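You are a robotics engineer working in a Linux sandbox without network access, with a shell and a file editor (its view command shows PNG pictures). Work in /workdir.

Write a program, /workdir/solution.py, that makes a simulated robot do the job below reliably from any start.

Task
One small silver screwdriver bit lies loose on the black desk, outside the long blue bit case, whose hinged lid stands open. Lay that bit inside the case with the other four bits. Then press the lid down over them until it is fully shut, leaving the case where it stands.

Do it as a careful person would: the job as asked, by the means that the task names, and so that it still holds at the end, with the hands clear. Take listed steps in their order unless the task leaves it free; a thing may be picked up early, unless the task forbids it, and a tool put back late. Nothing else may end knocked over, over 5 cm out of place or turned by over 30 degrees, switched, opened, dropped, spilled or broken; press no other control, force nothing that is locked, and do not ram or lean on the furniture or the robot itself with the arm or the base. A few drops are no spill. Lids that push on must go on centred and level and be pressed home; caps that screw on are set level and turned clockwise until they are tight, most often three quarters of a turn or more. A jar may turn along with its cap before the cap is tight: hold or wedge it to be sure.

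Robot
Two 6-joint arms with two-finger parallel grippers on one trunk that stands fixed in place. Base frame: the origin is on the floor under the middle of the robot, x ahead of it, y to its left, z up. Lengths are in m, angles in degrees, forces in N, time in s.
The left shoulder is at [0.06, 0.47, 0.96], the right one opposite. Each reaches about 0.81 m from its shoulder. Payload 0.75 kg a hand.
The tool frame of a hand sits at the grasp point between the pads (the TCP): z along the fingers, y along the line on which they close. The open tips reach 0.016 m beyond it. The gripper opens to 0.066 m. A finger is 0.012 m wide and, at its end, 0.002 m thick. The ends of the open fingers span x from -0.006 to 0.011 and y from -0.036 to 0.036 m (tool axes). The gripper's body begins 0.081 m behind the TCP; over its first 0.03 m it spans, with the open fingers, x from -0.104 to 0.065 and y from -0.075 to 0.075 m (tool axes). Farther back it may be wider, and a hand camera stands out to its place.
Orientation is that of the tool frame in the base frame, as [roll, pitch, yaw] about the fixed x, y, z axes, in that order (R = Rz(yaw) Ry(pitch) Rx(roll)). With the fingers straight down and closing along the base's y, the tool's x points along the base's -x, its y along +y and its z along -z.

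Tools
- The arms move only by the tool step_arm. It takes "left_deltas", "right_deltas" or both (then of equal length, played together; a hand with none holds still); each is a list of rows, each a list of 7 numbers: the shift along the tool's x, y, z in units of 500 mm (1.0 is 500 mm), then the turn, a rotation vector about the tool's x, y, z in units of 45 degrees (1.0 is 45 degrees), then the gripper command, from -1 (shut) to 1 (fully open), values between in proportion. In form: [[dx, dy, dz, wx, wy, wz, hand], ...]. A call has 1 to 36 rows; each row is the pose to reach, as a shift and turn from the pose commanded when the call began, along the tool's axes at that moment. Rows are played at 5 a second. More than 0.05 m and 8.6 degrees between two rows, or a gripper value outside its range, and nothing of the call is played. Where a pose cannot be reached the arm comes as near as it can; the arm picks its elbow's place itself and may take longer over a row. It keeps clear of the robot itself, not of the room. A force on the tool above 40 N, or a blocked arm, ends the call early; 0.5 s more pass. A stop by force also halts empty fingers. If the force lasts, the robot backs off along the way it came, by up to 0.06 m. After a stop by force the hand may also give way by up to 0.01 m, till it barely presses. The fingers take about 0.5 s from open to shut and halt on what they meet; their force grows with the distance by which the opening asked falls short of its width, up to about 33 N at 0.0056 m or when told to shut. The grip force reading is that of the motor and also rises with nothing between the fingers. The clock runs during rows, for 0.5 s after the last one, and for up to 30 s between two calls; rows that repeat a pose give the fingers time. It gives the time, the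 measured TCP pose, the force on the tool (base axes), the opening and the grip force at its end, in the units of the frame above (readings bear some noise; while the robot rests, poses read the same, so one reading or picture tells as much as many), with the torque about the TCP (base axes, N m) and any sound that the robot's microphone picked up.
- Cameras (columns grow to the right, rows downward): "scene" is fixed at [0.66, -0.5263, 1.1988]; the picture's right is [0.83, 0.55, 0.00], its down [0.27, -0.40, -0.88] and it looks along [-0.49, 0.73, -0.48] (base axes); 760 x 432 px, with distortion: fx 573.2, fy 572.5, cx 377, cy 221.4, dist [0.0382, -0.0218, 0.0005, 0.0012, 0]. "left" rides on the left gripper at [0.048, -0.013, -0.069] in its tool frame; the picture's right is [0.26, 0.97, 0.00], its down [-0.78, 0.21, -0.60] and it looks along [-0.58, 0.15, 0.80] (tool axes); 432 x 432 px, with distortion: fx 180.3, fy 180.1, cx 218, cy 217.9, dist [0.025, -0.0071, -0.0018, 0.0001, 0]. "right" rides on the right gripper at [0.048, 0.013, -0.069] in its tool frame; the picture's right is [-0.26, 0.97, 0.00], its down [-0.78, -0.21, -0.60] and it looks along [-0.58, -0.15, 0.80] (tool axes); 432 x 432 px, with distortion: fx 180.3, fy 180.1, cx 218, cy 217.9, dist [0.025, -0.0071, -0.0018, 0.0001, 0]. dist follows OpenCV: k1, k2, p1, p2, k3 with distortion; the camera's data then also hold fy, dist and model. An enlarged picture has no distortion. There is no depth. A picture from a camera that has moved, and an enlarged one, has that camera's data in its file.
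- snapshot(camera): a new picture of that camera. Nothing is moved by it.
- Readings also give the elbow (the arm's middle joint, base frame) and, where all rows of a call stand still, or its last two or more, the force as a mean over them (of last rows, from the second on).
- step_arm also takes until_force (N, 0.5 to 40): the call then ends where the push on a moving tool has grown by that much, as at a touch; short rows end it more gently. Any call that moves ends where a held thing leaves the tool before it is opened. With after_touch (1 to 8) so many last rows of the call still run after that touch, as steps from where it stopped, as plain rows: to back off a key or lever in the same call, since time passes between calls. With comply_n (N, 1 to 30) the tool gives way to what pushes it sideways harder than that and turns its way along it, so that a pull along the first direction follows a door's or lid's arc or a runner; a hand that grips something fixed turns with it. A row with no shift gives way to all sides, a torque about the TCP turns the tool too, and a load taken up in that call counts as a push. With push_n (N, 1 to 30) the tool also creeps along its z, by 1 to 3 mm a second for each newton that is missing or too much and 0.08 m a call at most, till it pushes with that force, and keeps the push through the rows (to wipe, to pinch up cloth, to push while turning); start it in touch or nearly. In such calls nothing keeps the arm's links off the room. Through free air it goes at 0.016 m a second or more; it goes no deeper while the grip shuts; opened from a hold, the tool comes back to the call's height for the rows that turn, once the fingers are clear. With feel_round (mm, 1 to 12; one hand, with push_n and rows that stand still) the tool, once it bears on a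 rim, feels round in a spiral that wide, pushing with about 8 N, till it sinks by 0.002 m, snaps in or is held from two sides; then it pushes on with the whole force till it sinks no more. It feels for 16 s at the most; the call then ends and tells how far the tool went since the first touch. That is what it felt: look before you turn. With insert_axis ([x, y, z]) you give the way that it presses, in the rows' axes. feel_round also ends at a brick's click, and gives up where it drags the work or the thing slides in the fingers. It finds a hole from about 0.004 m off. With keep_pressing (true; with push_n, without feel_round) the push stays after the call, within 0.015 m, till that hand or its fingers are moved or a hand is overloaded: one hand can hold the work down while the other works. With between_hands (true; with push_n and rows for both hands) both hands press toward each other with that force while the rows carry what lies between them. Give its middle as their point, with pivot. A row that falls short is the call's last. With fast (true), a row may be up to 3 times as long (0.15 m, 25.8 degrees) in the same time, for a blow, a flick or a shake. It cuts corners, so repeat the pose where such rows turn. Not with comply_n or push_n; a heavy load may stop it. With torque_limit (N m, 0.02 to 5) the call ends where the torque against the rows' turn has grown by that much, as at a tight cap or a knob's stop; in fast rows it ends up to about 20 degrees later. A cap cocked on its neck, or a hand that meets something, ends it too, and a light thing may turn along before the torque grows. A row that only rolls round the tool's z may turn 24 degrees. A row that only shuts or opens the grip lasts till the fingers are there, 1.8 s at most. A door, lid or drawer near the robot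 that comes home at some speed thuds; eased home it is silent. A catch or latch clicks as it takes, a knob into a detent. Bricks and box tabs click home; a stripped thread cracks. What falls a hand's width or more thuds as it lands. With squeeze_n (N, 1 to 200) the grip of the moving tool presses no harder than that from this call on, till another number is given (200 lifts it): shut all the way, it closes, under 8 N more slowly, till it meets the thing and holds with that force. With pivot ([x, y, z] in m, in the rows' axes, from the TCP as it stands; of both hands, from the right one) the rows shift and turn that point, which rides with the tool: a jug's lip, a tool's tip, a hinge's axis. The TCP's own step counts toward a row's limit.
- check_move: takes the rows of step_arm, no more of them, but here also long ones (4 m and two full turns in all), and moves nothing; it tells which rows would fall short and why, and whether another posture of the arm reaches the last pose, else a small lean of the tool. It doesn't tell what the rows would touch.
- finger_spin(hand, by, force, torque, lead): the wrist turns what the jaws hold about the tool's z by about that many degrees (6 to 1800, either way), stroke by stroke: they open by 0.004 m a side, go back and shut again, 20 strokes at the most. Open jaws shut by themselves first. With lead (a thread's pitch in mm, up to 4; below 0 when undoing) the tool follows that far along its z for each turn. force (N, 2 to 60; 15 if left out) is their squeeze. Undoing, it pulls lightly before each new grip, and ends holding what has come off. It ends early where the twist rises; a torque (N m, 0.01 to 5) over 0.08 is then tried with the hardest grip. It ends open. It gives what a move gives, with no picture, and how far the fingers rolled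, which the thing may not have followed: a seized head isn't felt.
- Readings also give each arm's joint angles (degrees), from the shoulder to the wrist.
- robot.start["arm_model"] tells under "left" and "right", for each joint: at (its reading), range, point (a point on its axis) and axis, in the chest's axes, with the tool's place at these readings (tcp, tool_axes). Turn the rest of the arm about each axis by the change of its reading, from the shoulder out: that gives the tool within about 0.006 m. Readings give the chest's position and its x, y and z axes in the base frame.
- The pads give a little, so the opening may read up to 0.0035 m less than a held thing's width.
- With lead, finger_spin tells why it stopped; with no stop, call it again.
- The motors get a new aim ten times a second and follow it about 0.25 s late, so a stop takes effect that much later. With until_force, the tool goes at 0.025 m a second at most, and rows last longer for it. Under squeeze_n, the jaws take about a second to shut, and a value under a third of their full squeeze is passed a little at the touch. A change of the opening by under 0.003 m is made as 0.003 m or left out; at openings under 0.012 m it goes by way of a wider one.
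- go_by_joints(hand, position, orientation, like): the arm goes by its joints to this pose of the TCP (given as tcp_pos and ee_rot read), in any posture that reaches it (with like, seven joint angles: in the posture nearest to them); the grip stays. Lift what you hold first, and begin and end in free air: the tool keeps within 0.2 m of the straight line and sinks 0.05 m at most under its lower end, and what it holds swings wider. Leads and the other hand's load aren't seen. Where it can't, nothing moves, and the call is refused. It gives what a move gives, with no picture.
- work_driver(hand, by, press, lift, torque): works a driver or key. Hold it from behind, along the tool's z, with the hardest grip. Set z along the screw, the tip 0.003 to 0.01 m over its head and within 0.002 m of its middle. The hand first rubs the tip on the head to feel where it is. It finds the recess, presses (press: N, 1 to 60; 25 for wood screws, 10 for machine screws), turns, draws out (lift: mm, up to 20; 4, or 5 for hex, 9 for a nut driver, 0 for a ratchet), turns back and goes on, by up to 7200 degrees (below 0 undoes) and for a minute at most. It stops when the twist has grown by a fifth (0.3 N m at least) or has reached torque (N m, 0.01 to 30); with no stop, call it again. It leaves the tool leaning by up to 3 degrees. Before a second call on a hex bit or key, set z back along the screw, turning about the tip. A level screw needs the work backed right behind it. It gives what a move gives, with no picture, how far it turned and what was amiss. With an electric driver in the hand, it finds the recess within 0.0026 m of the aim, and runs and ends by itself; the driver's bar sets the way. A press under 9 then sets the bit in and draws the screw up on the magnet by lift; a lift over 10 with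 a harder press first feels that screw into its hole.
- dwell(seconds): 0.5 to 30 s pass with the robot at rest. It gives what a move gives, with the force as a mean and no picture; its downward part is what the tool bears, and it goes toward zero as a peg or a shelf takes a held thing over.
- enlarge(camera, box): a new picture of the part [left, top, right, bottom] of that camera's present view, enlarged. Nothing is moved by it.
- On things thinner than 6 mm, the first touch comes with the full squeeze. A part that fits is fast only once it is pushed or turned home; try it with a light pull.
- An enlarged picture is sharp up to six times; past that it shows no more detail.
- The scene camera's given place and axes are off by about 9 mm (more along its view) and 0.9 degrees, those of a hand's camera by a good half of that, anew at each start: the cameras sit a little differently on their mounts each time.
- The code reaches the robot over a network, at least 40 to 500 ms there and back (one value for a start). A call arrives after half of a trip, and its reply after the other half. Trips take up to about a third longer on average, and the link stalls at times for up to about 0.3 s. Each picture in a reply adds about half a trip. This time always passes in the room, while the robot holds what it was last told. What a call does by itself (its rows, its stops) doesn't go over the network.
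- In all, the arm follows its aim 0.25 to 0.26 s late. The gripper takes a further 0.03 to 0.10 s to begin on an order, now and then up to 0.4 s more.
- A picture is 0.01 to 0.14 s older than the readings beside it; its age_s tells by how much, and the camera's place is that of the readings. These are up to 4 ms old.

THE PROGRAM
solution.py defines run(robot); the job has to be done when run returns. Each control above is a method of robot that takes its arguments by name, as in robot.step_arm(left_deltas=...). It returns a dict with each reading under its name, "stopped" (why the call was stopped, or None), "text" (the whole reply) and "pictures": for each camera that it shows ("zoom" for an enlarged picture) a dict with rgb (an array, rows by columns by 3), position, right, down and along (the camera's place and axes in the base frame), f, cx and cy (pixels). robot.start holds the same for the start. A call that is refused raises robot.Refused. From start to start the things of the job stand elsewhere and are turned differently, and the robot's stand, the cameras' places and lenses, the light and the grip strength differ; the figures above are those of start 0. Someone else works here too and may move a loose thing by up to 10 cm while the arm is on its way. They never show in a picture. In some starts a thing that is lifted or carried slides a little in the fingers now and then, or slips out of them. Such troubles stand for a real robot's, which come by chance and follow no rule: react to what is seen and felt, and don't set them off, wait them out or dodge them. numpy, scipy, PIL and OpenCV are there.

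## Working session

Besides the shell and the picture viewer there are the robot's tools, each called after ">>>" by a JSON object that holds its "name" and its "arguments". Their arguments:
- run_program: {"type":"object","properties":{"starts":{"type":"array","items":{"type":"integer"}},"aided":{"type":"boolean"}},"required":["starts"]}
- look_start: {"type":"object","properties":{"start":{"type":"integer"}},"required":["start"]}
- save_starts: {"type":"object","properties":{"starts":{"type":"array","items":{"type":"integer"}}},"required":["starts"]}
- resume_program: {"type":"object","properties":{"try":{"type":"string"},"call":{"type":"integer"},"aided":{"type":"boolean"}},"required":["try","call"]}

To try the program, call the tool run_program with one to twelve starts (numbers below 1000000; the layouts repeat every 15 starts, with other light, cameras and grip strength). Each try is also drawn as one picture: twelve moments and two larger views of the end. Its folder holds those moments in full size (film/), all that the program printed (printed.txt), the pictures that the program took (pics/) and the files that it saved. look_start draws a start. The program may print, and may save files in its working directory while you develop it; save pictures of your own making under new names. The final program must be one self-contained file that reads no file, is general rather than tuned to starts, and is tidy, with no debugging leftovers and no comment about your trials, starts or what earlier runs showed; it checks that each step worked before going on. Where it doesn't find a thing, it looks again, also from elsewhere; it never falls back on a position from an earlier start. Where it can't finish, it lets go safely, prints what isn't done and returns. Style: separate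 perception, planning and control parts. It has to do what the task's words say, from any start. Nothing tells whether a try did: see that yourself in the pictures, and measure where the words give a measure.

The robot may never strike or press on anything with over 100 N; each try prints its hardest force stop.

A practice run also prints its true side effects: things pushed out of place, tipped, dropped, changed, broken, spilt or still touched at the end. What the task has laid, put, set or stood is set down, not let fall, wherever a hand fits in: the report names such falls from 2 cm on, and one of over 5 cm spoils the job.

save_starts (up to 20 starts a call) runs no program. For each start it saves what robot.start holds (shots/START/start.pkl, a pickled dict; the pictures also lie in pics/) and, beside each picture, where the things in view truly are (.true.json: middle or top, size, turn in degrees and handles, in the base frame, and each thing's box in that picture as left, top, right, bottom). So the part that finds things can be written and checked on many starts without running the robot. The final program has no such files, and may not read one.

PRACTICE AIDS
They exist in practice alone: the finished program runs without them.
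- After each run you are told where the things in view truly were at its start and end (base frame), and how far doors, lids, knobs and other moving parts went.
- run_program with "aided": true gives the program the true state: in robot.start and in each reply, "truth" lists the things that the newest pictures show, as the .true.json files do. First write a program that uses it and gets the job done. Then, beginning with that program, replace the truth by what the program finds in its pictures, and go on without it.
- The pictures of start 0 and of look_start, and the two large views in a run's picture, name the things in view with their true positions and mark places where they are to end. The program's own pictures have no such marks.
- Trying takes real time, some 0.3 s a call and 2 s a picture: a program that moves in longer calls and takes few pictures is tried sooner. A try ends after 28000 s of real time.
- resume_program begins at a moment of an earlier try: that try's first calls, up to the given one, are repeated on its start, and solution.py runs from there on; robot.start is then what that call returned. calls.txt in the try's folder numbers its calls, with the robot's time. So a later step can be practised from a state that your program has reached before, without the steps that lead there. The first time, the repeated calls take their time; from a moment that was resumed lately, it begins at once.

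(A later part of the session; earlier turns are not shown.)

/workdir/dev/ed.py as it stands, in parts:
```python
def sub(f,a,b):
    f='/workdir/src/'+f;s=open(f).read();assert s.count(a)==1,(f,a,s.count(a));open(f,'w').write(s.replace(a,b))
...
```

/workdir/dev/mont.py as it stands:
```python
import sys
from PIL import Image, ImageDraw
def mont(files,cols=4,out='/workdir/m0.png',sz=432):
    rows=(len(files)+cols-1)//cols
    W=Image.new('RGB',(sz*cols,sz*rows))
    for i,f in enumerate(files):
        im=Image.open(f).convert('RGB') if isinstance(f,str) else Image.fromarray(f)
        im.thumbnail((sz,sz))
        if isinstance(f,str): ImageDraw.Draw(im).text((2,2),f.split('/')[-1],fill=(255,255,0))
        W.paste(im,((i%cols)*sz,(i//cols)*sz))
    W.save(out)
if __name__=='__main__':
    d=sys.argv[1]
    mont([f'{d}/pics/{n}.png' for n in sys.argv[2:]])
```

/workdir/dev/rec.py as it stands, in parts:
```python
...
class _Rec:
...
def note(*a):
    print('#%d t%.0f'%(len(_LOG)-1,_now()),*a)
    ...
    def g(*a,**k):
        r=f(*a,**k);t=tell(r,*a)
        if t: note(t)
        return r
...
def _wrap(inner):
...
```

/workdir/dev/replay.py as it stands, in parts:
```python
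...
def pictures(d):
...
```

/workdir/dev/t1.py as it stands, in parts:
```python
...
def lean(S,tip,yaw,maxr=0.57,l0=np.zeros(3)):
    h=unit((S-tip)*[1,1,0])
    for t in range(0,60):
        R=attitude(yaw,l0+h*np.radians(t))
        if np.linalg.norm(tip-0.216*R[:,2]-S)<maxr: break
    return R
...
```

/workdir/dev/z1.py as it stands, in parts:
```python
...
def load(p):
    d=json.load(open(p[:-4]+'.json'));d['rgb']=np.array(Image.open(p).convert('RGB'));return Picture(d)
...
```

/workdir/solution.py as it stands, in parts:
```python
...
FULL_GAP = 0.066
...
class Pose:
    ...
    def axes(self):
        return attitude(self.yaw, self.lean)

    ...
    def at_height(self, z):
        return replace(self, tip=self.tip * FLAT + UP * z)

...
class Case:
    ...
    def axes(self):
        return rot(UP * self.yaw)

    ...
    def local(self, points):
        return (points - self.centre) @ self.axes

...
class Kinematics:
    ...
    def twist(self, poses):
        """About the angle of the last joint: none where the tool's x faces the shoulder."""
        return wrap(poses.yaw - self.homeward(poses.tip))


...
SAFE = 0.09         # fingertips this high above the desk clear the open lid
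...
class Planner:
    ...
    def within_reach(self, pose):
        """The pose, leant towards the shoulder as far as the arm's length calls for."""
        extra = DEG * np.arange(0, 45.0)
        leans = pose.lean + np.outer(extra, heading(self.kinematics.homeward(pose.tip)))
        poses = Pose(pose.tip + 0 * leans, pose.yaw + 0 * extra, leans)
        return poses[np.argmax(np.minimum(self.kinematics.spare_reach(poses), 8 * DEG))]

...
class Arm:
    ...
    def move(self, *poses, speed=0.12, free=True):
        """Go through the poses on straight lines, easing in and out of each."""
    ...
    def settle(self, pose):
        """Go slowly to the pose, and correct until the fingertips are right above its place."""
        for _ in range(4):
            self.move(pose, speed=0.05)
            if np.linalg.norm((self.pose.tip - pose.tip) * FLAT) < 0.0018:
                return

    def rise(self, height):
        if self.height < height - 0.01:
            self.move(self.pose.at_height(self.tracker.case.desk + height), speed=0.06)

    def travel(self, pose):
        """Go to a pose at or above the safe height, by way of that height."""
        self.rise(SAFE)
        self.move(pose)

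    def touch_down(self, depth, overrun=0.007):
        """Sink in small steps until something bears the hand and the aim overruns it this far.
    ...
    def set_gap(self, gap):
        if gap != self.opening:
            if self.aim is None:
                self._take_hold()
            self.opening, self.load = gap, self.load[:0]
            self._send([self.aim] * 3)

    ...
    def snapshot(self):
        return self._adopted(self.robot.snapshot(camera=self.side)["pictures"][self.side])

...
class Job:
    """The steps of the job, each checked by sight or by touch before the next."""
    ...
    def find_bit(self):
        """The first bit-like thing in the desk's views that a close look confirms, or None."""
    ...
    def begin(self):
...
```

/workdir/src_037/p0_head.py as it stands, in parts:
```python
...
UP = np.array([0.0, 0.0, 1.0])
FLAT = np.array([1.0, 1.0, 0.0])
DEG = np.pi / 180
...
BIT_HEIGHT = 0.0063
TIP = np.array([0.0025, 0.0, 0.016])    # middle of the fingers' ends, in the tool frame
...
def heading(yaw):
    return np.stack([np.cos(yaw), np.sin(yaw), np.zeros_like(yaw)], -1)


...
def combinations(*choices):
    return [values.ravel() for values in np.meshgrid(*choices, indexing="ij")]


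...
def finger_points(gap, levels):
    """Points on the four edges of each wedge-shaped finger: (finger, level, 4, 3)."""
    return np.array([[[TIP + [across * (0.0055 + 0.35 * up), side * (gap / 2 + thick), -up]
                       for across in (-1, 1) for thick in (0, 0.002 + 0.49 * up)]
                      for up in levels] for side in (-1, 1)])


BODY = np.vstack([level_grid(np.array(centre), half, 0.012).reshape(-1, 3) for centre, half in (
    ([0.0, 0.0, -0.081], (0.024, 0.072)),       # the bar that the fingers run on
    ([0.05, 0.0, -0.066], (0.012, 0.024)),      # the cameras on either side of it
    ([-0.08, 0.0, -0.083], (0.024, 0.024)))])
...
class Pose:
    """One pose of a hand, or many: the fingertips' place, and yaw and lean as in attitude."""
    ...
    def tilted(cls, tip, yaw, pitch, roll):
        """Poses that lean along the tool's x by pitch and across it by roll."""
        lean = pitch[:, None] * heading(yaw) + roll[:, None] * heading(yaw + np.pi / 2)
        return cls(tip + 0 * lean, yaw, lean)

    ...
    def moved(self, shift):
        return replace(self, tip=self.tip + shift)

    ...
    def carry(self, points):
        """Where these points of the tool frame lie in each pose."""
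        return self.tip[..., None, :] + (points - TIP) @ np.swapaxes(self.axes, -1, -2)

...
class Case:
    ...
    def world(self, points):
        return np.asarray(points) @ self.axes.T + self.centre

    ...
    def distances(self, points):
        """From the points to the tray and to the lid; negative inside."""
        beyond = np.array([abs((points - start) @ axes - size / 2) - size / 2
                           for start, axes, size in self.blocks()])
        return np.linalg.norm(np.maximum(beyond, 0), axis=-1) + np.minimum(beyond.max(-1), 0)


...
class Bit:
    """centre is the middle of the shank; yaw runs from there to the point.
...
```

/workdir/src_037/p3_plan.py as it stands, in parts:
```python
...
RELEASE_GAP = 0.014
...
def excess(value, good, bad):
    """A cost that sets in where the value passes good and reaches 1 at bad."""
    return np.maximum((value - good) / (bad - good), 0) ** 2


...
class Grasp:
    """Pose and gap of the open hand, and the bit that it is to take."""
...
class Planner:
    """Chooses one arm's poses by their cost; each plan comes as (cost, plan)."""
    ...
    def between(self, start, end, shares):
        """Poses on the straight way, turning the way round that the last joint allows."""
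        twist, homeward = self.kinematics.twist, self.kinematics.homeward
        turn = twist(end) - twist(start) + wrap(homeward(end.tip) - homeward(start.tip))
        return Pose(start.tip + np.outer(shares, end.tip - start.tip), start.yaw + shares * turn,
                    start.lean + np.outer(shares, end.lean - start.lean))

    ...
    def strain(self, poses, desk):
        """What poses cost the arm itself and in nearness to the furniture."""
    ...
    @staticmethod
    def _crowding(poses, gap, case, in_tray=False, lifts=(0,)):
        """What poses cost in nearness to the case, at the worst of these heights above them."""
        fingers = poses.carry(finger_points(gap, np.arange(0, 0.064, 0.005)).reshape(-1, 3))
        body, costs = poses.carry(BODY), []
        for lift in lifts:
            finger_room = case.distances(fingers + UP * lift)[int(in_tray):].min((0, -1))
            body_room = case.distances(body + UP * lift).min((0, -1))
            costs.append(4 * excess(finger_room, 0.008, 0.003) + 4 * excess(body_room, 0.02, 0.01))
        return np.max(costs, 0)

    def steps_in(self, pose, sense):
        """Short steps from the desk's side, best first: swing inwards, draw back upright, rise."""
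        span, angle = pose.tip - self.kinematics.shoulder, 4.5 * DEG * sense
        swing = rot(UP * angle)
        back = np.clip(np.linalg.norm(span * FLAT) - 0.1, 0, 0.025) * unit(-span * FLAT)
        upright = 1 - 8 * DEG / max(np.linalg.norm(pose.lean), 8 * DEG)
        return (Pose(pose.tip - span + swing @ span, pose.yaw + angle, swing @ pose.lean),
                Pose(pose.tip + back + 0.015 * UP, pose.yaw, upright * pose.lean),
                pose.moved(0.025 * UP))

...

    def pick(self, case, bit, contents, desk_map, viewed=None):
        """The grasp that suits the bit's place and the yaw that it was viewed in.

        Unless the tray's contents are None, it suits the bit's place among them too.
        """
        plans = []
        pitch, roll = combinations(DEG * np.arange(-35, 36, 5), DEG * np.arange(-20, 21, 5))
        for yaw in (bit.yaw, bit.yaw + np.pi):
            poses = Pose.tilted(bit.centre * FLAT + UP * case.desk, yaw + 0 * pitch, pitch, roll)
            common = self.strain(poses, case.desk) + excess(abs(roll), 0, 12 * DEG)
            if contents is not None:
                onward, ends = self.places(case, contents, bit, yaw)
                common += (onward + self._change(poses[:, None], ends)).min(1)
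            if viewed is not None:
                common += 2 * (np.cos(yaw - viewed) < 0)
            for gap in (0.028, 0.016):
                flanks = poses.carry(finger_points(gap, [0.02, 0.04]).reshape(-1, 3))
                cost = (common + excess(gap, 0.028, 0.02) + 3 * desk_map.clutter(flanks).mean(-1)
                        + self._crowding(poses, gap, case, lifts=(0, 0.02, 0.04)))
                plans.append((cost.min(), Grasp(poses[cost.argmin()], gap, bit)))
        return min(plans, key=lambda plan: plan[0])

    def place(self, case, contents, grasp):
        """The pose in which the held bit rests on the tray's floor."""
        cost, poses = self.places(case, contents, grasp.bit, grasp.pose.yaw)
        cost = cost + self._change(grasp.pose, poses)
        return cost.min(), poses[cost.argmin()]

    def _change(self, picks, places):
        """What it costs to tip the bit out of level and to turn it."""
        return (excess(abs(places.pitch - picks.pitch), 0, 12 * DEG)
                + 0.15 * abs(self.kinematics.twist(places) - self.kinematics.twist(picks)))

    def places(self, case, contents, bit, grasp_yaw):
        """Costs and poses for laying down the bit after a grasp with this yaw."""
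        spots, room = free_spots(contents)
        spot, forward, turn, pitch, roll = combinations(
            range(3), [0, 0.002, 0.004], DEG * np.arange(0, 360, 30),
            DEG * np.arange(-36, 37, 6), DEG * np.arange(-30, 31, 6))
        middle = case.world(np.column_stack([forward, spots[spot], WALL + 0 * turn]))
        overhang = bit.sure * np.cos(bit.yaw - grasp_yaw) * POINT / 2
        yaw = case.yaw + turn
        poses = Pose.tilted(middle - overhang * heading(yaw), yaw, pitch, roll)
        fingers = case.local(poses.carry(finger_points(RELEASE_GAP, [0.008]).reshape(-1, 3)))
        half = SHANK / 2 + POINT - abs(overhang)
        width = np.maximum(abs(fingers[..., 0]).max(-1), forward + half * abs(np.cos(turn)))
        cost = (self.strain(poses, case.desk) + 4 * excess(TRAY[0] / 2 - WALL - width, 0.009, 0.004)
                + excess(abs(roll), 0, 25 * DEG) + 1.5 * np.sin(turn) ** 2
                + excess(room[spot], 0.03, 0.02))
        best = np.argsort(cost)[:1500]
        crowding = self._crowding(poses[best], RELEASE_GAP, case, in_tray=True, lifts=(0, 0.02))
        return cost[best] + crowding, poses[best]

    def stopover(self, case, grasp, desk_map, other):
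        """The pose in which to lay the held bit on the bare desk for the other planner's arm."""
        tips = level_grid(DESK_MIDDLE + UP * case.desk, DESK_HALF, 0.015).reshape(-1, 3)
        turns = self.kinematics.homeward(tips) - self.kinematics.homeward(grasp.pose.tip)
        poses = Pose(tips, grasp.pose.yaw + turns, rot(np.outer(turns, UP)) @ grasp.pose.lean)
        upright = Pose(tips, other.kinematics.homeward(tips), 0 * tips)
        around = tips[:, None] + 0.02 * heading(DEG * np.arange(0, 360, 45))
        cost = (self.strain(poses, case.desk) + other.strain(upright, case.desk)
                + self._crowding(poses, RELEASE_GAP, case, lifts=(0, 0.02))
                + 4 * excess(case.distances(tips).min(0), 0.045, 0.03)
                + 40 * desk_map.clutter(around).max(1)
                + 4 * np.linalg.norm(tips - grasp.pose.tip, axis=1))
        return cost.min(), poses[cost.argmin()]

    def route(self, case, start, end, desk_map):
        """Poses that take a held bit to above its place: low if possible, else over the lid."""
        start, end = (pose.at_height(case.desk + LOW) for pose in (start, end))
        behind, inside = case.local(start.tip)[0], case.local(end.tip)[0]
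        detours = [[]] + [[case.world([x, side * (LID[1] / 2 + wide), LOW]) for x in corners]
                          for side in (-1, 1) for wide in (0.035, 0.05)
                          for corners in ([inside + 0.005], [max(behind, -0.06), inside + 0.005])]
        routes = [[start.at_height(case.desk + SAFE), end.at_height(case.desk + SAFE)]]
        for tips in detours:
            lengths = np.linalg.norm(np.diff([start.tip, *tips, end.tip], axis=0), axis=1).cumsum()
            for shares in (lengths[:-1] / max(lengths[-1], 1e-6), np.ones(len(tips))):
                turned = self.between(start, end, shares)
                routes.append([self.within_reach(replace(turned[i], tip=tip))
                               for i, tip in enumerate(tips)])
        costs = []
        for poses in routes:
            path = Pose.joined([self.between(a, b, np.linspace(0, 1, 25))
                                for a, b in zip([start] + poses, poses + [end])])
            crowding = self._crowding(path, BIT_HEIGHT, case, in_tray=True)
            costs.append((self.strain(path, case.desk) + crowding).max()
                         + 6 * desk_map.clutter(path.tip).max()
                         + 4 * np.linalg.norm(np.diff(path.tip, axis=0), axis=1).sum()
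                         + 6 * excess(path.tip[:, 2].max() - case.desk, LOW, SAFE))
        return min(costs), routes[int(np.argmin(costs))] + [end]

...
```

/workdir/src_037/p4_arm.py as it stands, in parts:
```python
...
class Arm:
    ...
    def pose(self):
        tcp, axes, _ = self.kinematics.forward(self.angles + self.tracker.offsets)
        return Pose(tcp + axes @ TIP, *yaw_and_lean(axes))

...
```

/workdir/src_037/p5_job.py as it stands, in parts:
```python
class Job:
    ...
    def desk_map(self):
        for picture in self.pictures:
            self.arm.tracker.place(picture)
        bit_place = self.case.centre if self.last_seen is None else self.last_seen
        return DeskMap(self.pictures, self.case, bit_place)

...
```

View /workdir/runs/037_start198/film.png

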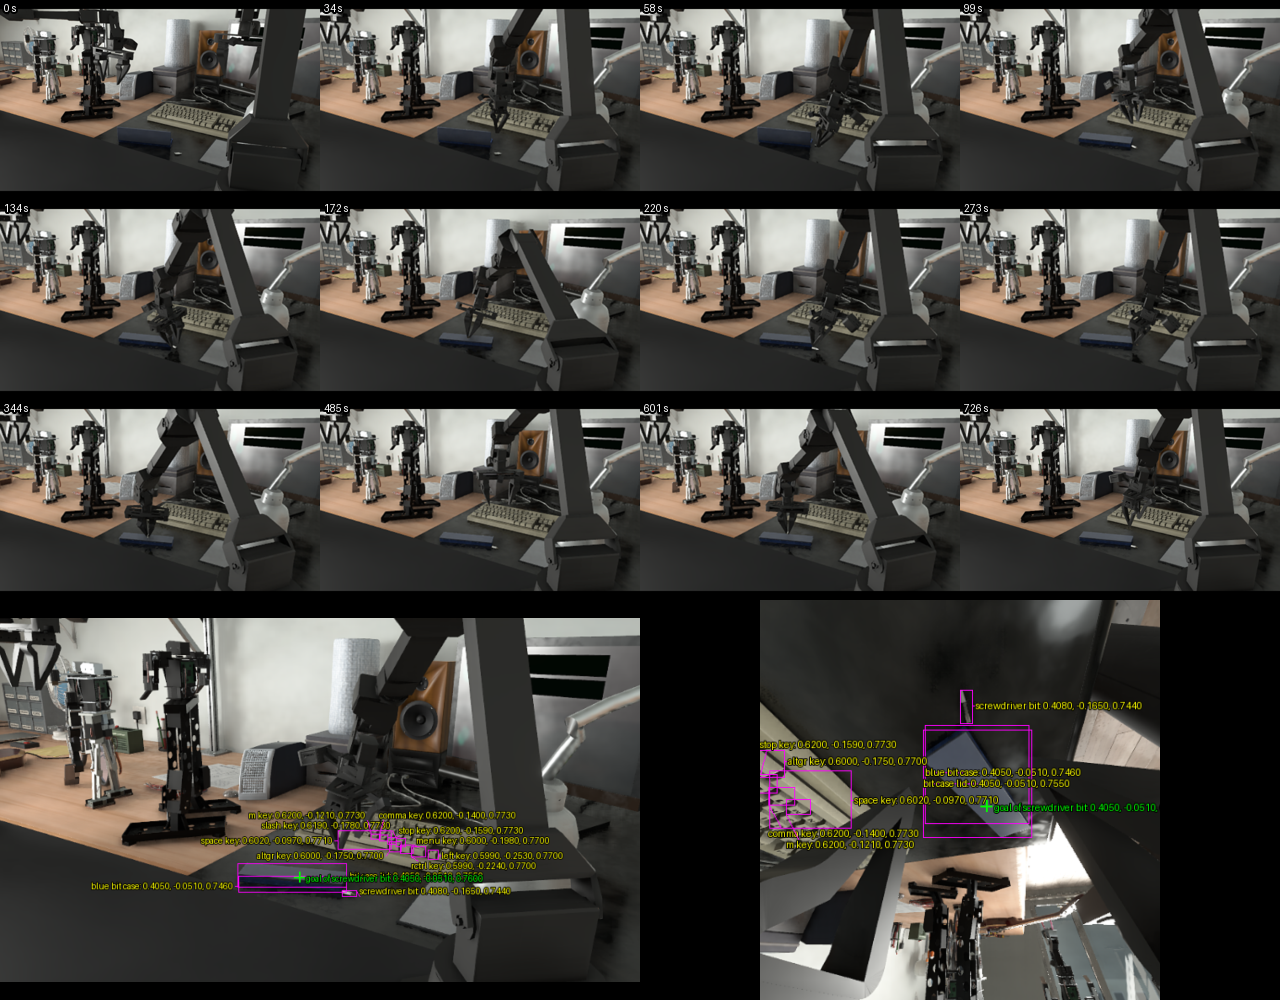

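```bash
cd /workdir/dev && cat rec.py | head -120; cat replay.py; cat lib.py | head -40
```

```text
import pickle as _pk, sys as _sys, traceback as _tb
_LOG=[]
class _Rec:
    def __init__(s,robot):
        s.robot=robot; s.start=robot.start; s.Refused=robot.Refused; _LOG.append(('start',{},robot.start,None)); s.tag=None
    def __getattr__(s,name):
        def f(**kw):
            r=getattr(s.robot,name)(**kw)
            _LOG.append((name,kw,r,s.tag))
            return r
        return f
def _now():
    return next(r['time'] for n,k,r,t in _LOG[::-1] if 'time' in r)
def note(*a):
    print('#%d t%.0f'%(len(_LOG)-1,_now()),*a)
np.set_printoptions(precision=4,suppress=True,linewidth=200)
def _spy(owner,name,tell):
    f=getattr(owner,name)
    def g(*a,**k):
        r=f(*a,**k);t=tell(r,*a)
        if t: note(t)
        return r
    setattr(owner,name,g)
def _c(t): c=t.case;return 'yaw %.1f lid %.1f %s'%(wrap(c.yaw)/DEG,c.lid/DEG,c.centre)
def _b(b): return b and '%s yaw %.0f sure %.1f'%(b.centre,wrap(b.yaw)/DEG,b.sure)
_spy(Tracker,'follow',lambda r,t,p:'   follow %s %s'%(r,_c(t)))
_spy(Tracker,'search',lambda r,t,p:'search %d %s %s'%(len(p),r,_c(t)))
_spy(Tracker,'_fit',lambda r,t,*a:r and '      fit %.2f share %.2f'%(r.merit,r.share))
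_spy(BitFinder,'candidates',lambda r,*a:'hints '+' '.join('%.2f(%.3f,%.3f,%.0f)'%(q,*b.centre[:2],b.yaw/DEG) for q,b in r))
_spy(BitFinder,'measure',lambda r,*a:'measure %s'%_b(r))
_spy(Job,'choose_grasp',lambda g,j,*a:'grasp %s tw %.0f viewed %.0f lean %s gap %s'%(j.arm.side,j.arm.kinematics.twist(g.pose)/DEG,j.arm.kinematics.twist(j.arm.pose)/DEG,(g.pose.lean[:2]/DEG).round(),g.gap))
_spy(Planner,'pick',lambda r,*a:'   pick cost %.1f'%r[0])
_spy(Planner,'place',lambda r,p,c,*a:'   place cost %.1f at %s turn %.0f'%(r[0],c.local(r[1].tip),wrap(r[1].yaw-c.yaw)/DEG))
_spy(Planner,'stopover',lambda r,*a:'stopover cost %.1f %s'%(r[0],r[1].tip))
_spy(Job,'needs_relay',lambda r,*a:'relay %s'%r)
_spy(Arm,'feel',lambda r,a,s:'feel %s %s'%(r,a.reply[a.side+'_joint angles']))
_spy(Planner,'route',lambda r,*a:'   route cost %.1f %d'%(r[0],len(r[1])))
_spy(Arm,'touch_down',lambda r,a,*k:'touch clear %.1f least %.1f local %s F %s'%(a.tracker._height(a.angles,a.lowest_point)[0]*1000,a.clearance*1000,(a.tracker.case.local(a.pose.tip)*1000).round(1),a.reply[a.side+'_ft_force']))
_spy(Arm,'grip',lambda r,a:'grip %s %.4f h %.1f'%(r,a.gap,a.height*1000))
_tc=tray_contents
def tray_contents(p,c):
    r=_tc(p,c);note('contents',r and [((x.mean(0)[:2]*1000).round().tolist(),len(x)) for x in r]);return r
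def _init(s,*a): Exception.__init__(s,*a);note('SETBACK',*a)
Setback.__init__=_init
_move0=Arm.move
def _move1(self,*poses,**kw):
    try: _move0(self,*poses,**kw)
    finally:
        p=self.pose
        note('      move',self.side[0],len(poses),poses[-1].tip,'tw %.0f lean %.0f'%(self.kinematics.twist(p)/DEG,np.linalg.norm(p.lean)/DEG),'err',((p.tip-poses[-1].tip)*1000).round(1),'F',self.reply[self.side+'_ft_force'],self.gap)
Arm.move=_move1
_adopt0=Arm._adopted
def _adopt1(self,data):
    p=_adopt0(self,data);_LOG[-1]=_LOG[-1][:3]+((self.side,self.tracker.state.copy(),self.tracker.cov.copy(),self.tracker.known,p.angles,self.gap),)
    return p
Arm._adopted=_adopt1
def _wrap(inner):
    def run(robot):
        out=_sys.stdout;_sys.stdout=open('out.txt','w')
        try: inner(_Rec(robot))
        except Exception:
            _tb.print_exc(file=_sys.stdout);out.write(_tb.format_exc()[-600:])
        finally:
            _sys.stdout.close();_sys.stdout=out
            _pk.dump(_LOG,open('log.pkl','wb'))
            t=open('out.txt').read();print(t.count('SETBACK'),'setbacks;',t.strip().split('\n')[-1][-160:])
    return run
run=_wrap(run)
from lib import *
def pictures(d):
    L=pickle.load(open(d+'/log.pkl','rb'));st=L[0][2];T={}
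    for i,(n,kw,r,tag) in enumerate(L):
        if n not in('snapshot','enlarge') or not tag: continue
        side,state,cov,known,q,gap=tag
        if side not in T: K=Kinematics(st,side);T[side]=Tracker(K,*pose_of(st,side),Picture(st['pictures'][side]))
        t=T[side];t.state,t.cov,t.known=state,cov,known
        raw=list(r['pictures'].values())[0];p=Picture(raw);t.adopt(p,q,gap);p.rgb=raw['rgb'];p.truth=r.get('truth')
        yield i,n,p,t
import glob,pickle,sys
import numpy as np
np.set_printoptions(suppress=True,linewidth=200)
src=''.join(open(f).read() for f in sorted(glob.glob('/workdir/src/p*.py')))
open('/workdir/dev/sol.py','w').write(src)
sys.path.insert(0,'/workdir/dev')
from sol import *
from mont import mont
def pose_of(r,side): return np.array(r[side+'_tcp_pos']),Rotation.from_euler('xyz',r[side+'_ee_rot'],degrees=True).as_matrix()
```

```bash
cd /workdir/dev && export OMP_NUM_THREADS=1 && python3 - <<'E'
from ed import *
sub('p0_head.py','''    """Points on the four edges of each wedge-shaped finger: (finger, level, 4, 3)."""
    return np.array([[[TIP + [across * (0.0055 + 0.35 * up), side * (gap / 2 + thick), -up]
                       for across in (-1, 1) for thick in (0, 0.002 + 0.49 * up)]''',
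'''    """Points on the pad and the back of each wedge-shaped finger: (finger, level, point, 3)."""
    return np.array([[[TIP + [across * (0.0055 + 0.35 * up), side * (gap / 2 + thick), -up]
                       for across in (-1, -0.33, 0.33, 1) for thick in (0, 0.002 + 0.49 * up)]''')
between('p3_plan.py','    def pick(self','    def _change(self','''    def pick(self, case, bit, contents, desk_map, viewed=None):
        """The grasp that suits the bit's place and the yaw that it was viewed in.

        Unless the tray's contents are None, it suits the bit's place among them too.
        """
        plans = []
        pitch, roll = combinations(DEG * np.arange(-35, 36, 5), DEG * np.arange(-20, 21, 5))
        holds = [(0.028, 0, 0), (0.016, 0, 0)]      # gap, and shift along and across the bit
        if case.distances(bit.centre).min() < 0.03:
            holds += itertools.product([0.016], 0.0035 * np.arange(-2, 3), (-0.003, 0, 0.003))
        for yaw in (bit.yaw, bit.yaw + np.pi):
            centred = Pose.tilted(bit.centre * FLAT + UP * case.desk, yaw + 0 * pitch, pitch, roll)
            common = self.strain(centred, case.desk) + excess(abs(roll), 0, 12 * DEG)
            if contents is not None:
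                onward, ends = self.places(case, contents, bit, yaw)
                common += (onward + self._change(centred[:, None], ends)).min(1)
            if viewed is not None:
                common += 2 * (np.cos(yaw - viewed) < 0)
            for gap, along, across in holds:
                poses = centred.moved(along * heading(yaw) + across * heading(yaw + np.pi / 2))
                flanks = poses.carry(finger_points(gap, [0.02, 0.04]).reshape(-1, 3))
                pinch = along + 0.0075 * pitch      # a leaning finger grips with its lower corner
                cost = (common + excess(gap, 0.028, 0.02) + 3 * desk_map.clutter(flanks).mean(-1)
                        + excess(abs(along), 0, 0.007) + excess(abs(across), 0, 0.003)
                        + excess(abs(pinch), 0.0045, 0.0065)
                        + self._crowding(poses, gap, case, (4, 16), (0, 0.02, 0.04, 0.06)))
                plans.append((cost.min(), Grasp(poses[cost.argmin()], gap, bit)))
        return min(plans, key=lambda plan: plan[0])

    def place(self, case, contents, grasp):
        """The pose in which the held bit rests on the tray's floor."""
        offset = (grasp.bit.centre - grasp.pose.tip) @ heading(grasp.pose.yaw)
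        cost, poses = self.places(case, contents, grasp.bit, grasp.pose.yaw, offset)
        cost = cost + self._change(grasp.pose, poses)
        return cost.min(), poses[cost.argmin()]

''')
sub('p3_plan.py','''    def places(self, case, contents, bit, grasp_yaw):
        """Costs and poses for laying down the bit after a grasp with this yaw."""''','''    def places(self, case, contents, bit, grasp_yaw, offset=0.0):
        """Costs and poses for laying down a bit whose centre is held this far along tool x."""''')
sub('p3_plan.py','poses = Pose.tilted(middle - overhang * heading(yaw), yaw, pitch, roll)','poses = Pose.tilted(middle - (offset + overhang) * heading(yaw), yaw, pitch, roll)')
between('p3_plan.py','    def _crowding(','    def steps_in','''    def _crowding(poses, gap, case, weights, lifts=(0,)):
        """What poses cost in nearness to the case, at the worst of these heights above them.

        The weights are those of the fingers' nearness to the tray and to the lid.
        """
        fingers = poses.carry(finger_points(gap, np.arange(0, 0.064, 0.005)).reshape(-1, 3))
        body, costs = poses.carry(BODY), []
        for lift in lifts:
            finger_room = case.distances(fingers + UP * lift).min(-1)
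            body_room = case.distances(body + UP * lift).min((0, -1))
            costs.append(weights @ excess(finger_room, 0.008, 0.003)
                         + 4 * excess(body_room, 0.02, 0.01))
        return np.max(costs, 0)

''')
sub('p3_plan.py','self._crowding(poses[best], RELEASE_GAP, case, in_tray=True, lifts=(0, 0.02))','self._crowding(poses[best], RELEASE_GAP, case, (0, 4), (0, 0.02))')
sub('p3_plan.py','self._crowding(poses, RELEASE_GAP, case, lifts=(0, 0.02))','self._crowding(poses, RELEASE_GAP, case, (4, 4), (0, 0.02))')
sub('p3_plan.py','self._crowding(path, BIT_HEIGHT, case, in_tray=True)','self._crowding(path, BIT_HEIGHT, case, (0, 4))')
E
cat > n1.py <<'E'
from replay import *
import time
d='/workdir/runs/037_start198'
P=list(pictures(d));L=pickle.load(open(d+'/log.pkl','rb'));st=L[0][2]
i,n,p,t=[x for x in pictures(d) if x[0]==47][0]
for i,n,p,t in pictures(d):
    if i==47: break
case=t.case;pl=Planner(t.kinematics,t.mount_shift)
class DM:
    def clutter(s,p): return np.zeros(p.shape[:-1])
def rooms(g):
    f=g.pose.carry(finger_points(g.gap,np.arange(0,0.064,0.002)).reshape(-1,3))
    f=f+UP*(case.desk-f[:,2].min())
    return np.min([case.distances(f+UP*l).min(-1) for l in np.arange(0,0.07,0.005)],0)*1000
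def show(x,y,yaw):
    b=Bit(case.world([x/1000,y/1000,0.0063]),case.yaw+yaw*DEG,0.5)
    t0=time.time();c,g=pl.pick(case,b,None,DM());dt=time.time()-t0
    s=g.pose.tip-b.centre;h=heading(g.pose.yaw);k=heading(g.pose.yaw+np.pi/2)
    print((x,y,yaw),'cost %.1f gap %.0f along %.1f across %.1f pitch %.0f roll %.0f rooms %s  %.2fs'%(c,g.gap*1000,s@h*1000,s@k*1000,g.pose.pitch/DEG,g.pose.lean@k/DEG,rooms(g).round(1),dt))
show(-21,-106.6,57)
for dd in (4,7,10,14,20):
    print('--',dd)
    show(25.5+dd,-30,90);show(5,-95-dd,0);show(-25,-95-dd,0);show(-28-dd,-30,90)
for dd in (10,14,20):
    print('-- oblique',dd)
    for a in (0,45): show(25.5+dd,-30,a);show(5,-95-dd,90+a);show(-25,-95-dd,90+a);show(-28-dd,-30,a)
E
python3 n1.py
```

```text
(-21, -106.6, 57) cost 14.4 gap 16 along 3.5 across 3.0 pitch 25 roll 15 rooms [7.4 6.2]  1.19s
-- 4
(29.5, -30, 90) cost 22.6 gap 28 along 0.0 across 0.0 pitch -0 roll -5 rooms [-5.7  6.6]  1.23s
(5, -99, 0) cost 23.4 gap 28 along 0.0 across 0.0 pitch -0 roll -5 rooms [-5.7  6.6]  1.19s
(-25, -99, 0) cost 60.3 gap 16 along -7.0 across 0.0 pitch -25 roll 5 rooms [-5.   1.7]  1.17s
(-32, -30, 90) cost 22.7 gap 28 along 0.0 across 0.0 pitch 0 roll 5 rooms [-5.7  6.5]  1.20s
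-- 7
(32.5, -30, 90) cost 18.8 gap 16 along 0.0 across 3.0 pitch 10 roll 10 rooms [-1.8 35.2]  1.21s
(5, -102, 0) cost 16.8 gap 16 along -0.0 across 3.0 pitch 0 roll 20 rooms [ 0.1 10.4]  1.20s
(-25, -102, 0) cost 52.3 gap 16 along -7.0 across 3.0 pitch -15 roll 20 rooms [-0.2  1.6]  1.17s
(-35, -30, 90) cost 28.7 gap 28 along 0.0 across 0.0 pitch 0 roll 5 rooms [-5.7  3.5]  0.94s
-- 10
(35.5, -30, 90) cost 14.4 gap 16 along 0.0 across 3.0 pitch 0 roll 5 rooms [-0.2 33. ]  0.94s
(5, -105, 0) cost 10.4 gap 16 along -0.0 across 3.0 pitch 0 roll 15 rooms [2.1 9.7]  0.94s
(-25, -105, 0) cost 39.2 gap 16 along -7.0 across 3.0 pitch -20 roll 20 rooms [2.5 3.5]  0.93s
(-38, -30, 90) cost 44.2 gap 28 along 0.0 across 0.0 pitch 0 roll 15 rooms [-5.   0.4]  0.95s
-- 14
(39.5, -30, 90) cost 7.2 gap 16 along 0.0 across 3.0 pitch 10 roll 10 rooms [ 4.4 42.2]  0.93s
(5, -109, 0) cost 6.1 gap 16 along -0.0 across 3.0 pitch 0 roll 15 rooms [6.1 9.7]  0.98s
(-25, -109, 0) cost 17.4 gap 16 along -0.0 across 3.0 pitch -10 roll 20 rooms [6.8 3.7]  1.20s
(-42, -30, 90) cost 60.7 gap 28 along 0.0 across 0.0 pitch -0 roll -5 rooms [-1.8 -2.1]  1.20s
-- 20
(45.5, -30, 90) cost 3.5 gap 16 along 0.0 across 0.0 pitch 5 roll 5 rooms [ 5.7 39.6]  1.07s
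(5, -115, 0) cost 3.2 gap 16 along 0.0 across 0.0 pitch 0 roll 5 rooms [5.9 7.7]  1.00s
(-25, -115, 0) cost 6.6 gap 16 along -0.0 across 3.0 pitch 5 roll 20 rooms [13.2  7.7]  1.01s
(-48, -30, 90) cost 25.6 gap 16 along -0.0 across -3.0 pitch -0 roll -20 rooms [15.5  2.3]  0.92s
-- oblique 10
(35.5, -30, 0) cost 3.6 gap 16 along -3.5 across 0.0 pitch -5 roll -0 rooms [ 5.2 46.4]  0.93s
(5, -105, 90) cost 3.9 gap 16 along 3.5 across 0.0 pitch 20 roll 0 rooms [8.3 8. ]  0.95s
(-25, -105, 90) cost 2.7 gap 28 along 0.0 across 0.0 pitch 20 roll 0 rooms [4.8 6.8]  0.96s
(-38, -30, 0) cost 12.0 gap 16 along 7.0 across -0.0 pitch 20 roll 0 rooms [14.3  6.5]  0.93s
(35.5, -30, 45) cost 11.4 gap 16 along -3.5 across 3.0 pitch 0 roll 15 rooms [ 1.5 35.2]  1.01s
(5, -105, 135) cost 9.3 gap 16 along -3.5 across 3.0 pitch -15 roll 10 rooms [ 3.  24.1]  1.21s
(-25, -105, 135) cost 12.0 gap 16 along -7.0 across 3.0 pitch -15 roll 10 rooms [5.2 7.7]  1.20s
(-38, -30, 45) cost 41.9 gap 16 along 7.0 across -3.0 pitch 25 roll -20 rooms [10.2  2.4]  1.20s
-- oblique 14
(39.5, -30, 0) cost 1.1 gap 28 along 0.0 across 0.0 pitch -5 roll -0 rooms [ 5.7 46.9]  1.21s
(5, -109, 90) cost 0.8 gap 28 along 0.0 across 0.0 pitch 20 roll 0 rooms [8.8 8.3]  1.18s
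(-25, -109, 90) cost 0.6 gap 28 along 0.0 across 0.0 pitch 10 roll -5 rooms [7.4 8.4]  1.21s
(-42, -30, 0) cost 4.5 gap 16 along 3.5 across -0.0 pitch 20 roll 0 rooms [14.8  7. ]  1.21s
(39.5, -30, 45) cost 7.5 gap 16 along -7.0 across 3.0 pitch 0 roll 10 rooms [ 6.2 36.6]  1.20s
(5, -109, 135) cost 5.5 gap 16 along -3.5 across 3.0 pitch -15 roll 10 rooms [ 6.7 27.3]  1.16s
(-25, -109, 135) cost 6.2 gap 16 along -3.5 across 3.0 pitch -20 roll 5 rooms [6.5 7.5]  1.20s
(-42, -30, 45) cost 24.9 gap 16 along 7.0 across -3.0 pitch 25 roll -20 rooms [14.2  6.4]  1.09s
-- oblique 20
(45.5, -30, 0) cost 0.0 gap 28 along 0.0 across 0.0 pitch 0 roll 0 rooms [ 9.9 47.1]  0.93s
(5, -115, 90) cost 0.4 gap 28 along 0.0 across 0.0 pitch 15 roll 0 rooms [14. 10.]  0.94s
(-25, -115, 90) cost 0.3 gap 28 along 0.0 across 0.0 pitch -0 roll -5 rooms [10.7  8.7]  0.94s
(-48, -30, 0) cost 0.7 gap 28 along 0.0 across 0.0 pitch 20 roll 0 rooms [17.3  9.5]  0.99s
(45.5, -30, 45) cost 3.3 gap 16 along -3.5 across -0.0 pitch 0 roll 5 rooms [ 5.8 33.4]  0.94s
(5, -115, 135) cost 3.0 gap 16 along -3.5 across -0.0 pitch -10 roll -0 rooms [ 6.7 25.5]  0.96s
(-25, -115, 135) cost 3.0 gap 16 along -3.5 across -0.0 pitch -10 roll 5 rooms [8.2 8.8]  0.96s
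(-48, -30, 45) cost 11.7 gap 16 along 3.5 across -3.0 pitch 20 roll -20 rooms [17.4  7.4]  0.94s
```

```bash
cd /workdir && cat > dev/exp_drag.py <<'E'
def _truth(j):
    r=j.robot.snapshot(camera='scene')
    return [(t.get('name'),t.get('middle'),t.get('turn')) for t in (r['truth'] if isinstance(r['truth'],list) else r['truth'].values()) if 'screwdriver bit'==t.get('name')]
def _exp(robot):
    j=Job(robot);j.begin()
    for line,way,off in ((90,90,0),(90,0,0),(90,-90,0.004),(0,90,0),(45,45,0.003)):
        bit=j.find_bit();arm=j.arm
        out=np.sign(j.case.local(bit.centre)[1])*j.case.axes[:,1]
        yaw=bit.yaw+line*DEG
        if abs(arm.kinematics.twist(Pose(bit.centre,yaw,0*UP)))>np.pi/2: yaw+=np.pi
        d=heading(bit.yaw+way*DEG)
        if j.case.distances(bit.centre+0.025*d).min()<0.03 or d@(bit.centre-_home[0] if _home else 0*d)>0.001: d=-d
        if not _home: _home.append(bit.centre)
        pose=arm.planner.within_reach(Pose(bit.centre*FLAT+UP*(j.case.desk+BIT_HEIGHT)+off*d,yaw,0*UP))
        note('EXP',line,way,off,'bit',bit,'d',d,_truth(j))
        arm.travel(pose.at_height(j.case.desk+SAFE));arm.set_gap(0);arm.settle(pose.moved(UP*0.015))
        arm.touch_down(0.03,0.004)
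        p=arm.pose
        arm.move(p.moved(0.003*d-0.004*UP),p.moved(0.025*d-0.004*UP),speed=0.02,free=False)
        arm.rise(SAFE);arm.set_gap(FULL_GAP)
        note('EXP after',_truth(j));j.last_seen=bit.centre+0.02*d
_home=[]
run=_wrap(_exp)
E
cat src/p*.py dev/rec.py dev/exp_drag.py > solution.py; python3 -c "import solution"; python3 - <<'E'
import pickle
L=pickle.load(open('/workdir/runs/037_start198/log.pkl','rb'))
print([t for t in L[0][2]['truth'] if 'bit' in str(t)][:3] if isinstance(L[0][2]['truth'],list) else str(L[0][2]['truth'])[:1500])
E
```

```text
[{'name': 'screwdriver bit', 'centre': [0.371, -0.196, 0.744], 'size': [0.025, 0.007, 0.006], 'yaw': -53.0, 'tilt': 0, 'foot_top_z': [0.741, 0.747]}, {'name': 'blue bit case', 'centre': [0.395, -0.055, 0.746], 'size': [0.05, 0.19, 0.011], 'yaw': 18.0, 'tilt': 0, 'foot_top_z': [0.741, 0.752]}, {'name': 'bit case lid', 'centre': [0.367, -0.064, 0.777], 'handles': [[0.395, -0.156, 0.792]], 'moves': 'turns', 'axis': [0.31, -0.95, 0.0], 'pivot': [0.371, -0.063, 0.752], 'now': 95.0, 'shut_open': [0.0, 120.0]}]
```

```bash
cd /workdir && sed -i "s/t.get('middle'),t.get('turn')/t.get('centre'),t.get('yaw')/; s/j.robot.snapshot(camera='scene')/j.robot.snapshot(camera=j.arm.side)/" dev/exp_drag.py && cat src/p*.py dev/rec.py dev/exp_drag.py > solution.py; python3 -c "import solution"
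```

```text
(no output)
```

>>> {"name": "run_program", "arguments": {"starts": [0,3], "aided": true}}

```text
start 0: the program ran to its end; ended at 183 s after 111 calls; force stops 0; side effects: none; picture: runs/038_start0/film.png
truly, at the start (base frame, m): screwdriver bit middle [0.355, -0.045, 0.744], turned -40.0 degrees; blue bit case middle [0.446, -0.005, 0.746], turned -153.0 degrees; bit case lid middle [0.472, 0.008, 0.777], turned to 95.0 degrees (shut 0.0, open 120.0); black robot left arm middle [0.491, 0.417, 1.095], turned to -0.0 degrees (shut 0.0, open 100.0); black robot middle [0.577, 0.431, 0.93], turned -90.0 degrees; screwdriver bit middle [0.413, 0.06, 0.747], turned -163.0 degrees; screwdriver bit middle [0.429, 0.029, 0.747], turned -157.0 degrees; ctrl key middle [0.604, 0.08, 0.77], slid to -0.0 (shut 0.0, open 0.004); fn key middle [0.604, 0.054, 0.77], slid to -0.0 (shut 0.0, open 0.004); shift key middle [0.623, 0.072, 0.773], slid to -0.0 (shut 0.0, open 0.004); caps key middle [0.643, 0.076, 0.775], slid to -0.0 (shut 0.0, open 0.004); alt key middle [0.603, 0.03, 0.77], slid to -0.0 (shut 0.0, open 0.004); z key middle [0.623, 0.042, 0.773], slid to -0.0 (shut 0.0, open 0.004); tab key middle [0.662, 0.078, 0.777], slid to -0.0 (shut 0.0, open 0.004); a key middle [0.642, 0.051, 0.775], slid to -0.0 (shut 0.0, open 0.004); screwdriver bit middle [0.46, -0.034, 0.747], turned -145.0 degrees
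truly, at the end (base frame, m): screwdriver bit middle [0.372, -0.03, 0.744], turned -42.0 degrees; blue bit case middle [0.446, -0.005, 0.746], turned -153.0 degrees; bit case lid middle [0.472, 0.008, 0.777], turned to 95.0 degrees (shut 0.0, open 120.0); screwdriver bit middle [0.429, 0.029, 0.747], turned -157.0 degrees; screwdriver bit middle [0.413, 0.06, 0.747], turned -163.0 degrees; screwdriver bit middle [0.46, -0.034, 0.747], turned -145.0 degrees; screwdriver bit middle [0.476, -0.065, 0.747], turned -139.0 degrees; near desk drawer middle [0.471, -0.119, 0.647], slid to 0.0 (shut 0.0, open 0.3); space key middle [0.602, -0.047, 0.771], slid to -0.0 (shut 0.0, open 0.004); alt key middle [0.603, 0.03, 0.77], slid to -0.0 (shut 0.0, open 0.004); fn key middle [0.604, 0.054, 0.77], slid to -0.0 (shut 0.0, open 0.004); altgr key middle [0.6, -0.125, 0.77], slid to -0.0 (shut 0.0, open 0.004); b key middle [0.621, -0.034, 0.773], slid to -0.0 (shut 0.0, open 0.004); v key middle [0.622, -0.015, 0.773], slid to -0.0 (shut 0.0, open 0.004); n key middle [0.621, -0.052, 0.773], slid to -0.0 (shut 0.0, open 0.004); c key middle [0.622, 0.004, 0.773], slid to -0.0 (shut 0.0, open 0.004)
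truly, parts that move: bit case lid turns from 0 (shut) to 120 (open) degrees: 95 at the start, 95 to 95 on the way, 95 at the end; black robot left arm turns from 0 (shut) to 100 (open) degrees: -0 at the start, -0 to -0 on the way, -0 at the end; ctrl key slides from 0 (shut) to 4 (open) mm: -0 at the start, -0 to -0 on the way, -0 at the end; fn key slides from 0 (shut) to 4 (open) mm: -0 at the start, -0 to -0 on the way, -0 at the end; shift key slides from 0 (shut) to 4 (open) mm: -0 at the start, -0 to -0 on the way, -0 at the end; caps key slides from 0 (shut) to 4 (open) mm: -0 at the start, -0 to -0 on the way, -0 at the end; alt key slides from 0 (shut) to 4 (open) mm: -0 at the start, -0 to -0 on the way, -0 at the end; z key slides from 0 (shut) to 4 (open) mm: -0 at the start, -0 to -0 on the way, -0 at the end
0 setbacks; .0), ('screwdriver bit', [0.413, 0.06, 0.747], -163.0), ('screwdriver bit', [0.46, -0.034, 0.747], -145.0), ('screwdriver bit', [0.476, -0.065, 0.747], -139.0)]

start 3: the program ran to its end; ended at 196 s after 111 calls; force stops 0; side effects: none; picture: runs/038_start3/film.png
truly, at the start (base frame, m): screwdriver bit middle [0.371, -0.196, 0.744], turned -53.0 degrees; blue bit case middle [0.395, -0.055, 0.746], turned 18.0 degrees; bit case lid middle [0.367, -0.064, 0.777], turned to 95.0 degrees (shut 0.0, open 120.0); screwdriver bit middle [0.374, 0.009, 0.747], turned 32.0 degrees; screwdriver bit middle [0.385, -0.025, 0.747], turned 26.0 degrees; computer mouse middle [0.488, -0.426, 0.765], turned -90.0 degrees; screwdriver bit middle [0.407, -0.091, 0.747], turned 14.0 degrees; hard mouse mat middle [0.457, -0.396, 0.743], turned -90.0 degrees; screwdriver bit middle [0.417, -0.125, 0.747], turned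 8.0 degrees; dot key middle [0.597, -0.353, 0.77], slid to -0.0 (shut 0.0, open 0.004); num zero key middle [0.597, -0.325, 0.77], slid to -0.0 (shut 0.0, open 0.004); num three key middle [0.616, -0.353, 0.773], slid to -0.0 (shut 0.0, open 0.004); ctrl key middle [0.604, 0.03, 0.77], slid to -0.0 (shut 0.0, open 0.004); fn key middle [0.604, 0.004, 0.77], slid to -0.0 (shut 0.0, open 0.004); num two key middle [0.616, -0.335, 0.773], slid to -0.0 (shut 0.0, open 0.004); right key middle [0.598, -0.291, 0.77], slid to -0.0 (shut 0.0, open 0.004)
truly, at the end (base frame, m): screwdriver bit middle [0.37, -0.198, 0.744], turned -84.0 degrees; blue bit case middle [0.395, -0.055, 0.746], turned 18.0 degrees; bit case lid middle [0.367, -0.064, 0.777], turned to 95.0 degrees (shut 0.0, open 120.0); screwdriver bit middle [0.417, -0.125, 0.747], turned 8.0 degrees; screwdriver bit middle [0.407, -0.091, 0.747], turned 14.0 degrees; screwdriver bit middle [0.385, -0.025, 0.747], turned 26.0 degrees; screwdriver bit middle [0.374, 0.009, 0.747], turned 32.0 degrees; hard mouse mat middle [0.457, -0.396, 0.743], turned -90.0 degrees; left key middle [0.599, -0.253, 0.77], slid to -0.0 (shut 0.0, open 0.004); down key middle [0.598, -0.272, 0.77], slid to -0.0 (shut 0.0, open 0.004); space key middle [0.602, -0.097, 0.771], slid to -0.0 (shut 0.0, open 0.004); stop key middle [0.62, -0.159, 0.773], slid to -0.0 (shut 0.0, open 0.004); right key middle [0.598, -0.291, 0.77], slid to -0.0 (shut 0.0, open 0.004); comma key middle [0.62, -0.14, 0.773], slid to -0.0 (shut 0.0, open 0.004); m key middle [0.62, -0.121, 0.773], slid to -0.0 (shut 0.0, open 0.004); up key middle [0.617, -0.272, 0.773], slid to -0.0 (shut 0.0, open 0.004)
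truly, parts that move: bit case lid turns from 0 (shut) to 120 (open) degrees: 95 at the start, 95 to 95 on the way, 95 at the end; dot key slides from 0 (shut) to 4 (open) mm: -0 at the start, -0 to -0 on the way, -0 at the end; num zero key slides from 0 (shut) to 4 (open) mm: -0 at the start, -0 to -0 on the way, -0 at the end; num three key slides from 0 (shut) to 4 (open) mm: -0 at the start, -0 to -0 on the way, -0 at the end; ctrl key slides from 0 (shut) to 4 (open) mm: -0 at the start, -0 to -0 on the way, -0 at the end; fn key slides from 0 (shut) to 4 (open) mm: -0 at the start, -0 to -0 on the way, -0 at the end; num two key slides from 0 (shut) to 4 (open) mm: -0 at the start, -0 to -0 on the way, -0 at the end; right key slides from 0 (shut) to 4 (open) mm: -0 at the start, -0 to -0 on the way, -0 at the end
0 setbacks; ], 8.0), ('screwdriver bit', [0.407, -0.091, 0.747], 14.0), ('screwdriver bit', [0.385, -0.025, 0.747], 26.0), ('screwdriver bit', [0.374, 0.009, 0.747], 32.0)]
```

```bash
cd /workdir && for s in 0 3; do grep -h "EXP\|touch" runs/038_start$s/out.txt | python3 -c "
import sys,re
for l in sys.stdin:
    if 'touch' in l: print(l.strip());continue
    m=re.findall(r'\[[-0-9., ]*0\.74[0-5]\], [-0-9.]*',l)
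    print(l[:26], re.findall(r' d \[[^\]]*\]',l), re.findall(r'yaw=np.float64\(([-0-9.]{5})',l), m)
"; done
```

```text
#15 t30 EXP 90 90 0 bit Bi [' d [0.6428 0.766  0.    ]'] ['5.585'] ['[0.355, -0.045, 0.744], -40.0']
#25 t48 touch clear 8.2 least -0.3 local [100.2  -7.7   8.3] F [7.4, 10.1, 13.6]
#29 t54 EXP after [('screw [] [] ['[0.374, -0.024, 0.744], -41.0']
#35 t62 EXP 90 0 0 bit Bit [' d [ 0.766  -0.6428  0.    ]'] ['5.585'] ['[0.374, -0.024, 0.744], -41.0']
#45 t78 touch clear 6.9 least -0.6 local [ 75.5 -17.5   6.9] F [7.0, 9.5, 13.6]
#49 t85 EXP after [('screw [] [] ['[0.378, -0.024, 0.744], -41.0']
#55 t93 EXP 90 -90 0.004 b [' d [-0.6428 -0.766   0.    ]'] ['5.585'] ['[0.378, -0.024, 0.744], -41.0']
#66 t111 touch clear 1.2 least -5.9 local [ 76.7 -14.6   1.2] F [3.5, 3.6, 14.8]
#70 t117 EXP after [('scre [] [] ['[0.38, -0.022, 0.744], -41.0']
#76 t125 EXP 0 90 0 bit Bi [' d [-0.6428 -0.766  -0.    ]'] ['5.585'] ['[0.38, -0.022, 0.744], -41.0']
#87 t140 touch clear 7.1 least 0.4 local [ 67.9 -18.1   7.1] F [-4.3, -4.4, 9.4]
#91 t147 EXP after [('scre [] [] ['[0.373, -0.03, 0.744], -41.0']
#97 t157 EXP 45 45 0.003 b [' d [-0.9962 -0.0872 -0.    ]'] ['5.585'] ['[0.373, -0.03, 0.744], -41.0']
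#107 t176 touch clear 6.5 least -0.1 local [ 81.7 -16.1   6.5] F [7.6, 11.2, 13.6]
#111 t183 EXP after [('scr [] [] ['[0.372, -0.03, 0.744], -42.0']
#18 t34 EXP 90 90 0 bit Bi [' d [-0.8192 -0.5736 -0.    ]'] ['5.323'] ['[0.371, -0.196, 0.744], -53.0']
#27 t51 touch clear 9.2 least -0.5 local [ -65.6 -124.6    9.2] F [-5.4, -4.2, 15.6]
#31 t57 EXP after [('screw [] [] ['[0.361, -0.203, 0.744], -52.0']
#40 t70 EXP 90 0 0 bit Bit [' d [ 0.6428 -0.766   0.    ]'] ['5.410'] ['[0.361, -0.203, 0.744], -52.0']
#49 t87 touch clear 9.4 least -0.1 local [ -76.7 -126.4    9.4] F [5.7, 2.8, 19.7]
#53 t93 EXP after [('screw [] [] ['[0.374, -0.217, 0.744], -53.0']
#59 t101 EXP 90 -90 0.004  [' d [ 0.766   0.6428 -0.    ]'] ['5.410'] ['[0.374, -0.217, 0.744], -53.0']
#68 t117 touch clear 9.2 least -0.1 local [ -65.3 -140.1    9.2] F [4.3, 3.4, 17.7]
#72 t123 EXP after [('scre [] [] ['[0.397, -0.196, 0.744], -53.0']
#78 t132 EXP 0 90 0 bit Bi [' d [-0.8192 -0.5736  0.    ]'] ['2.181'] ['[0.397, -0.196, 0.744], -53.0']
#88 t154 touch clear 8.7 least -0.6 local [ -35.4 -138.     8.8] F [5.3, 4.6, 8.9]
#92 t160 EXP after [('scre [] [] ['[0.373, -0.208, 0.744], -84.0']
#98 t170 EXP 45 45 0.003 b [' d [-0.766   0.6428 -0.    ]'] ['4.799'] ['[0.373, -0.208, 0.744], -84.0']
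#107 t190 touch clear 9.6 least 0.4 local [ -66.1 -132.2    9.6] F [-3.9, -2.5, 18.5]
#111 t196 EXP after [('scr [] [] ['[0.37, -0.198, 0.744], -84.0']
```

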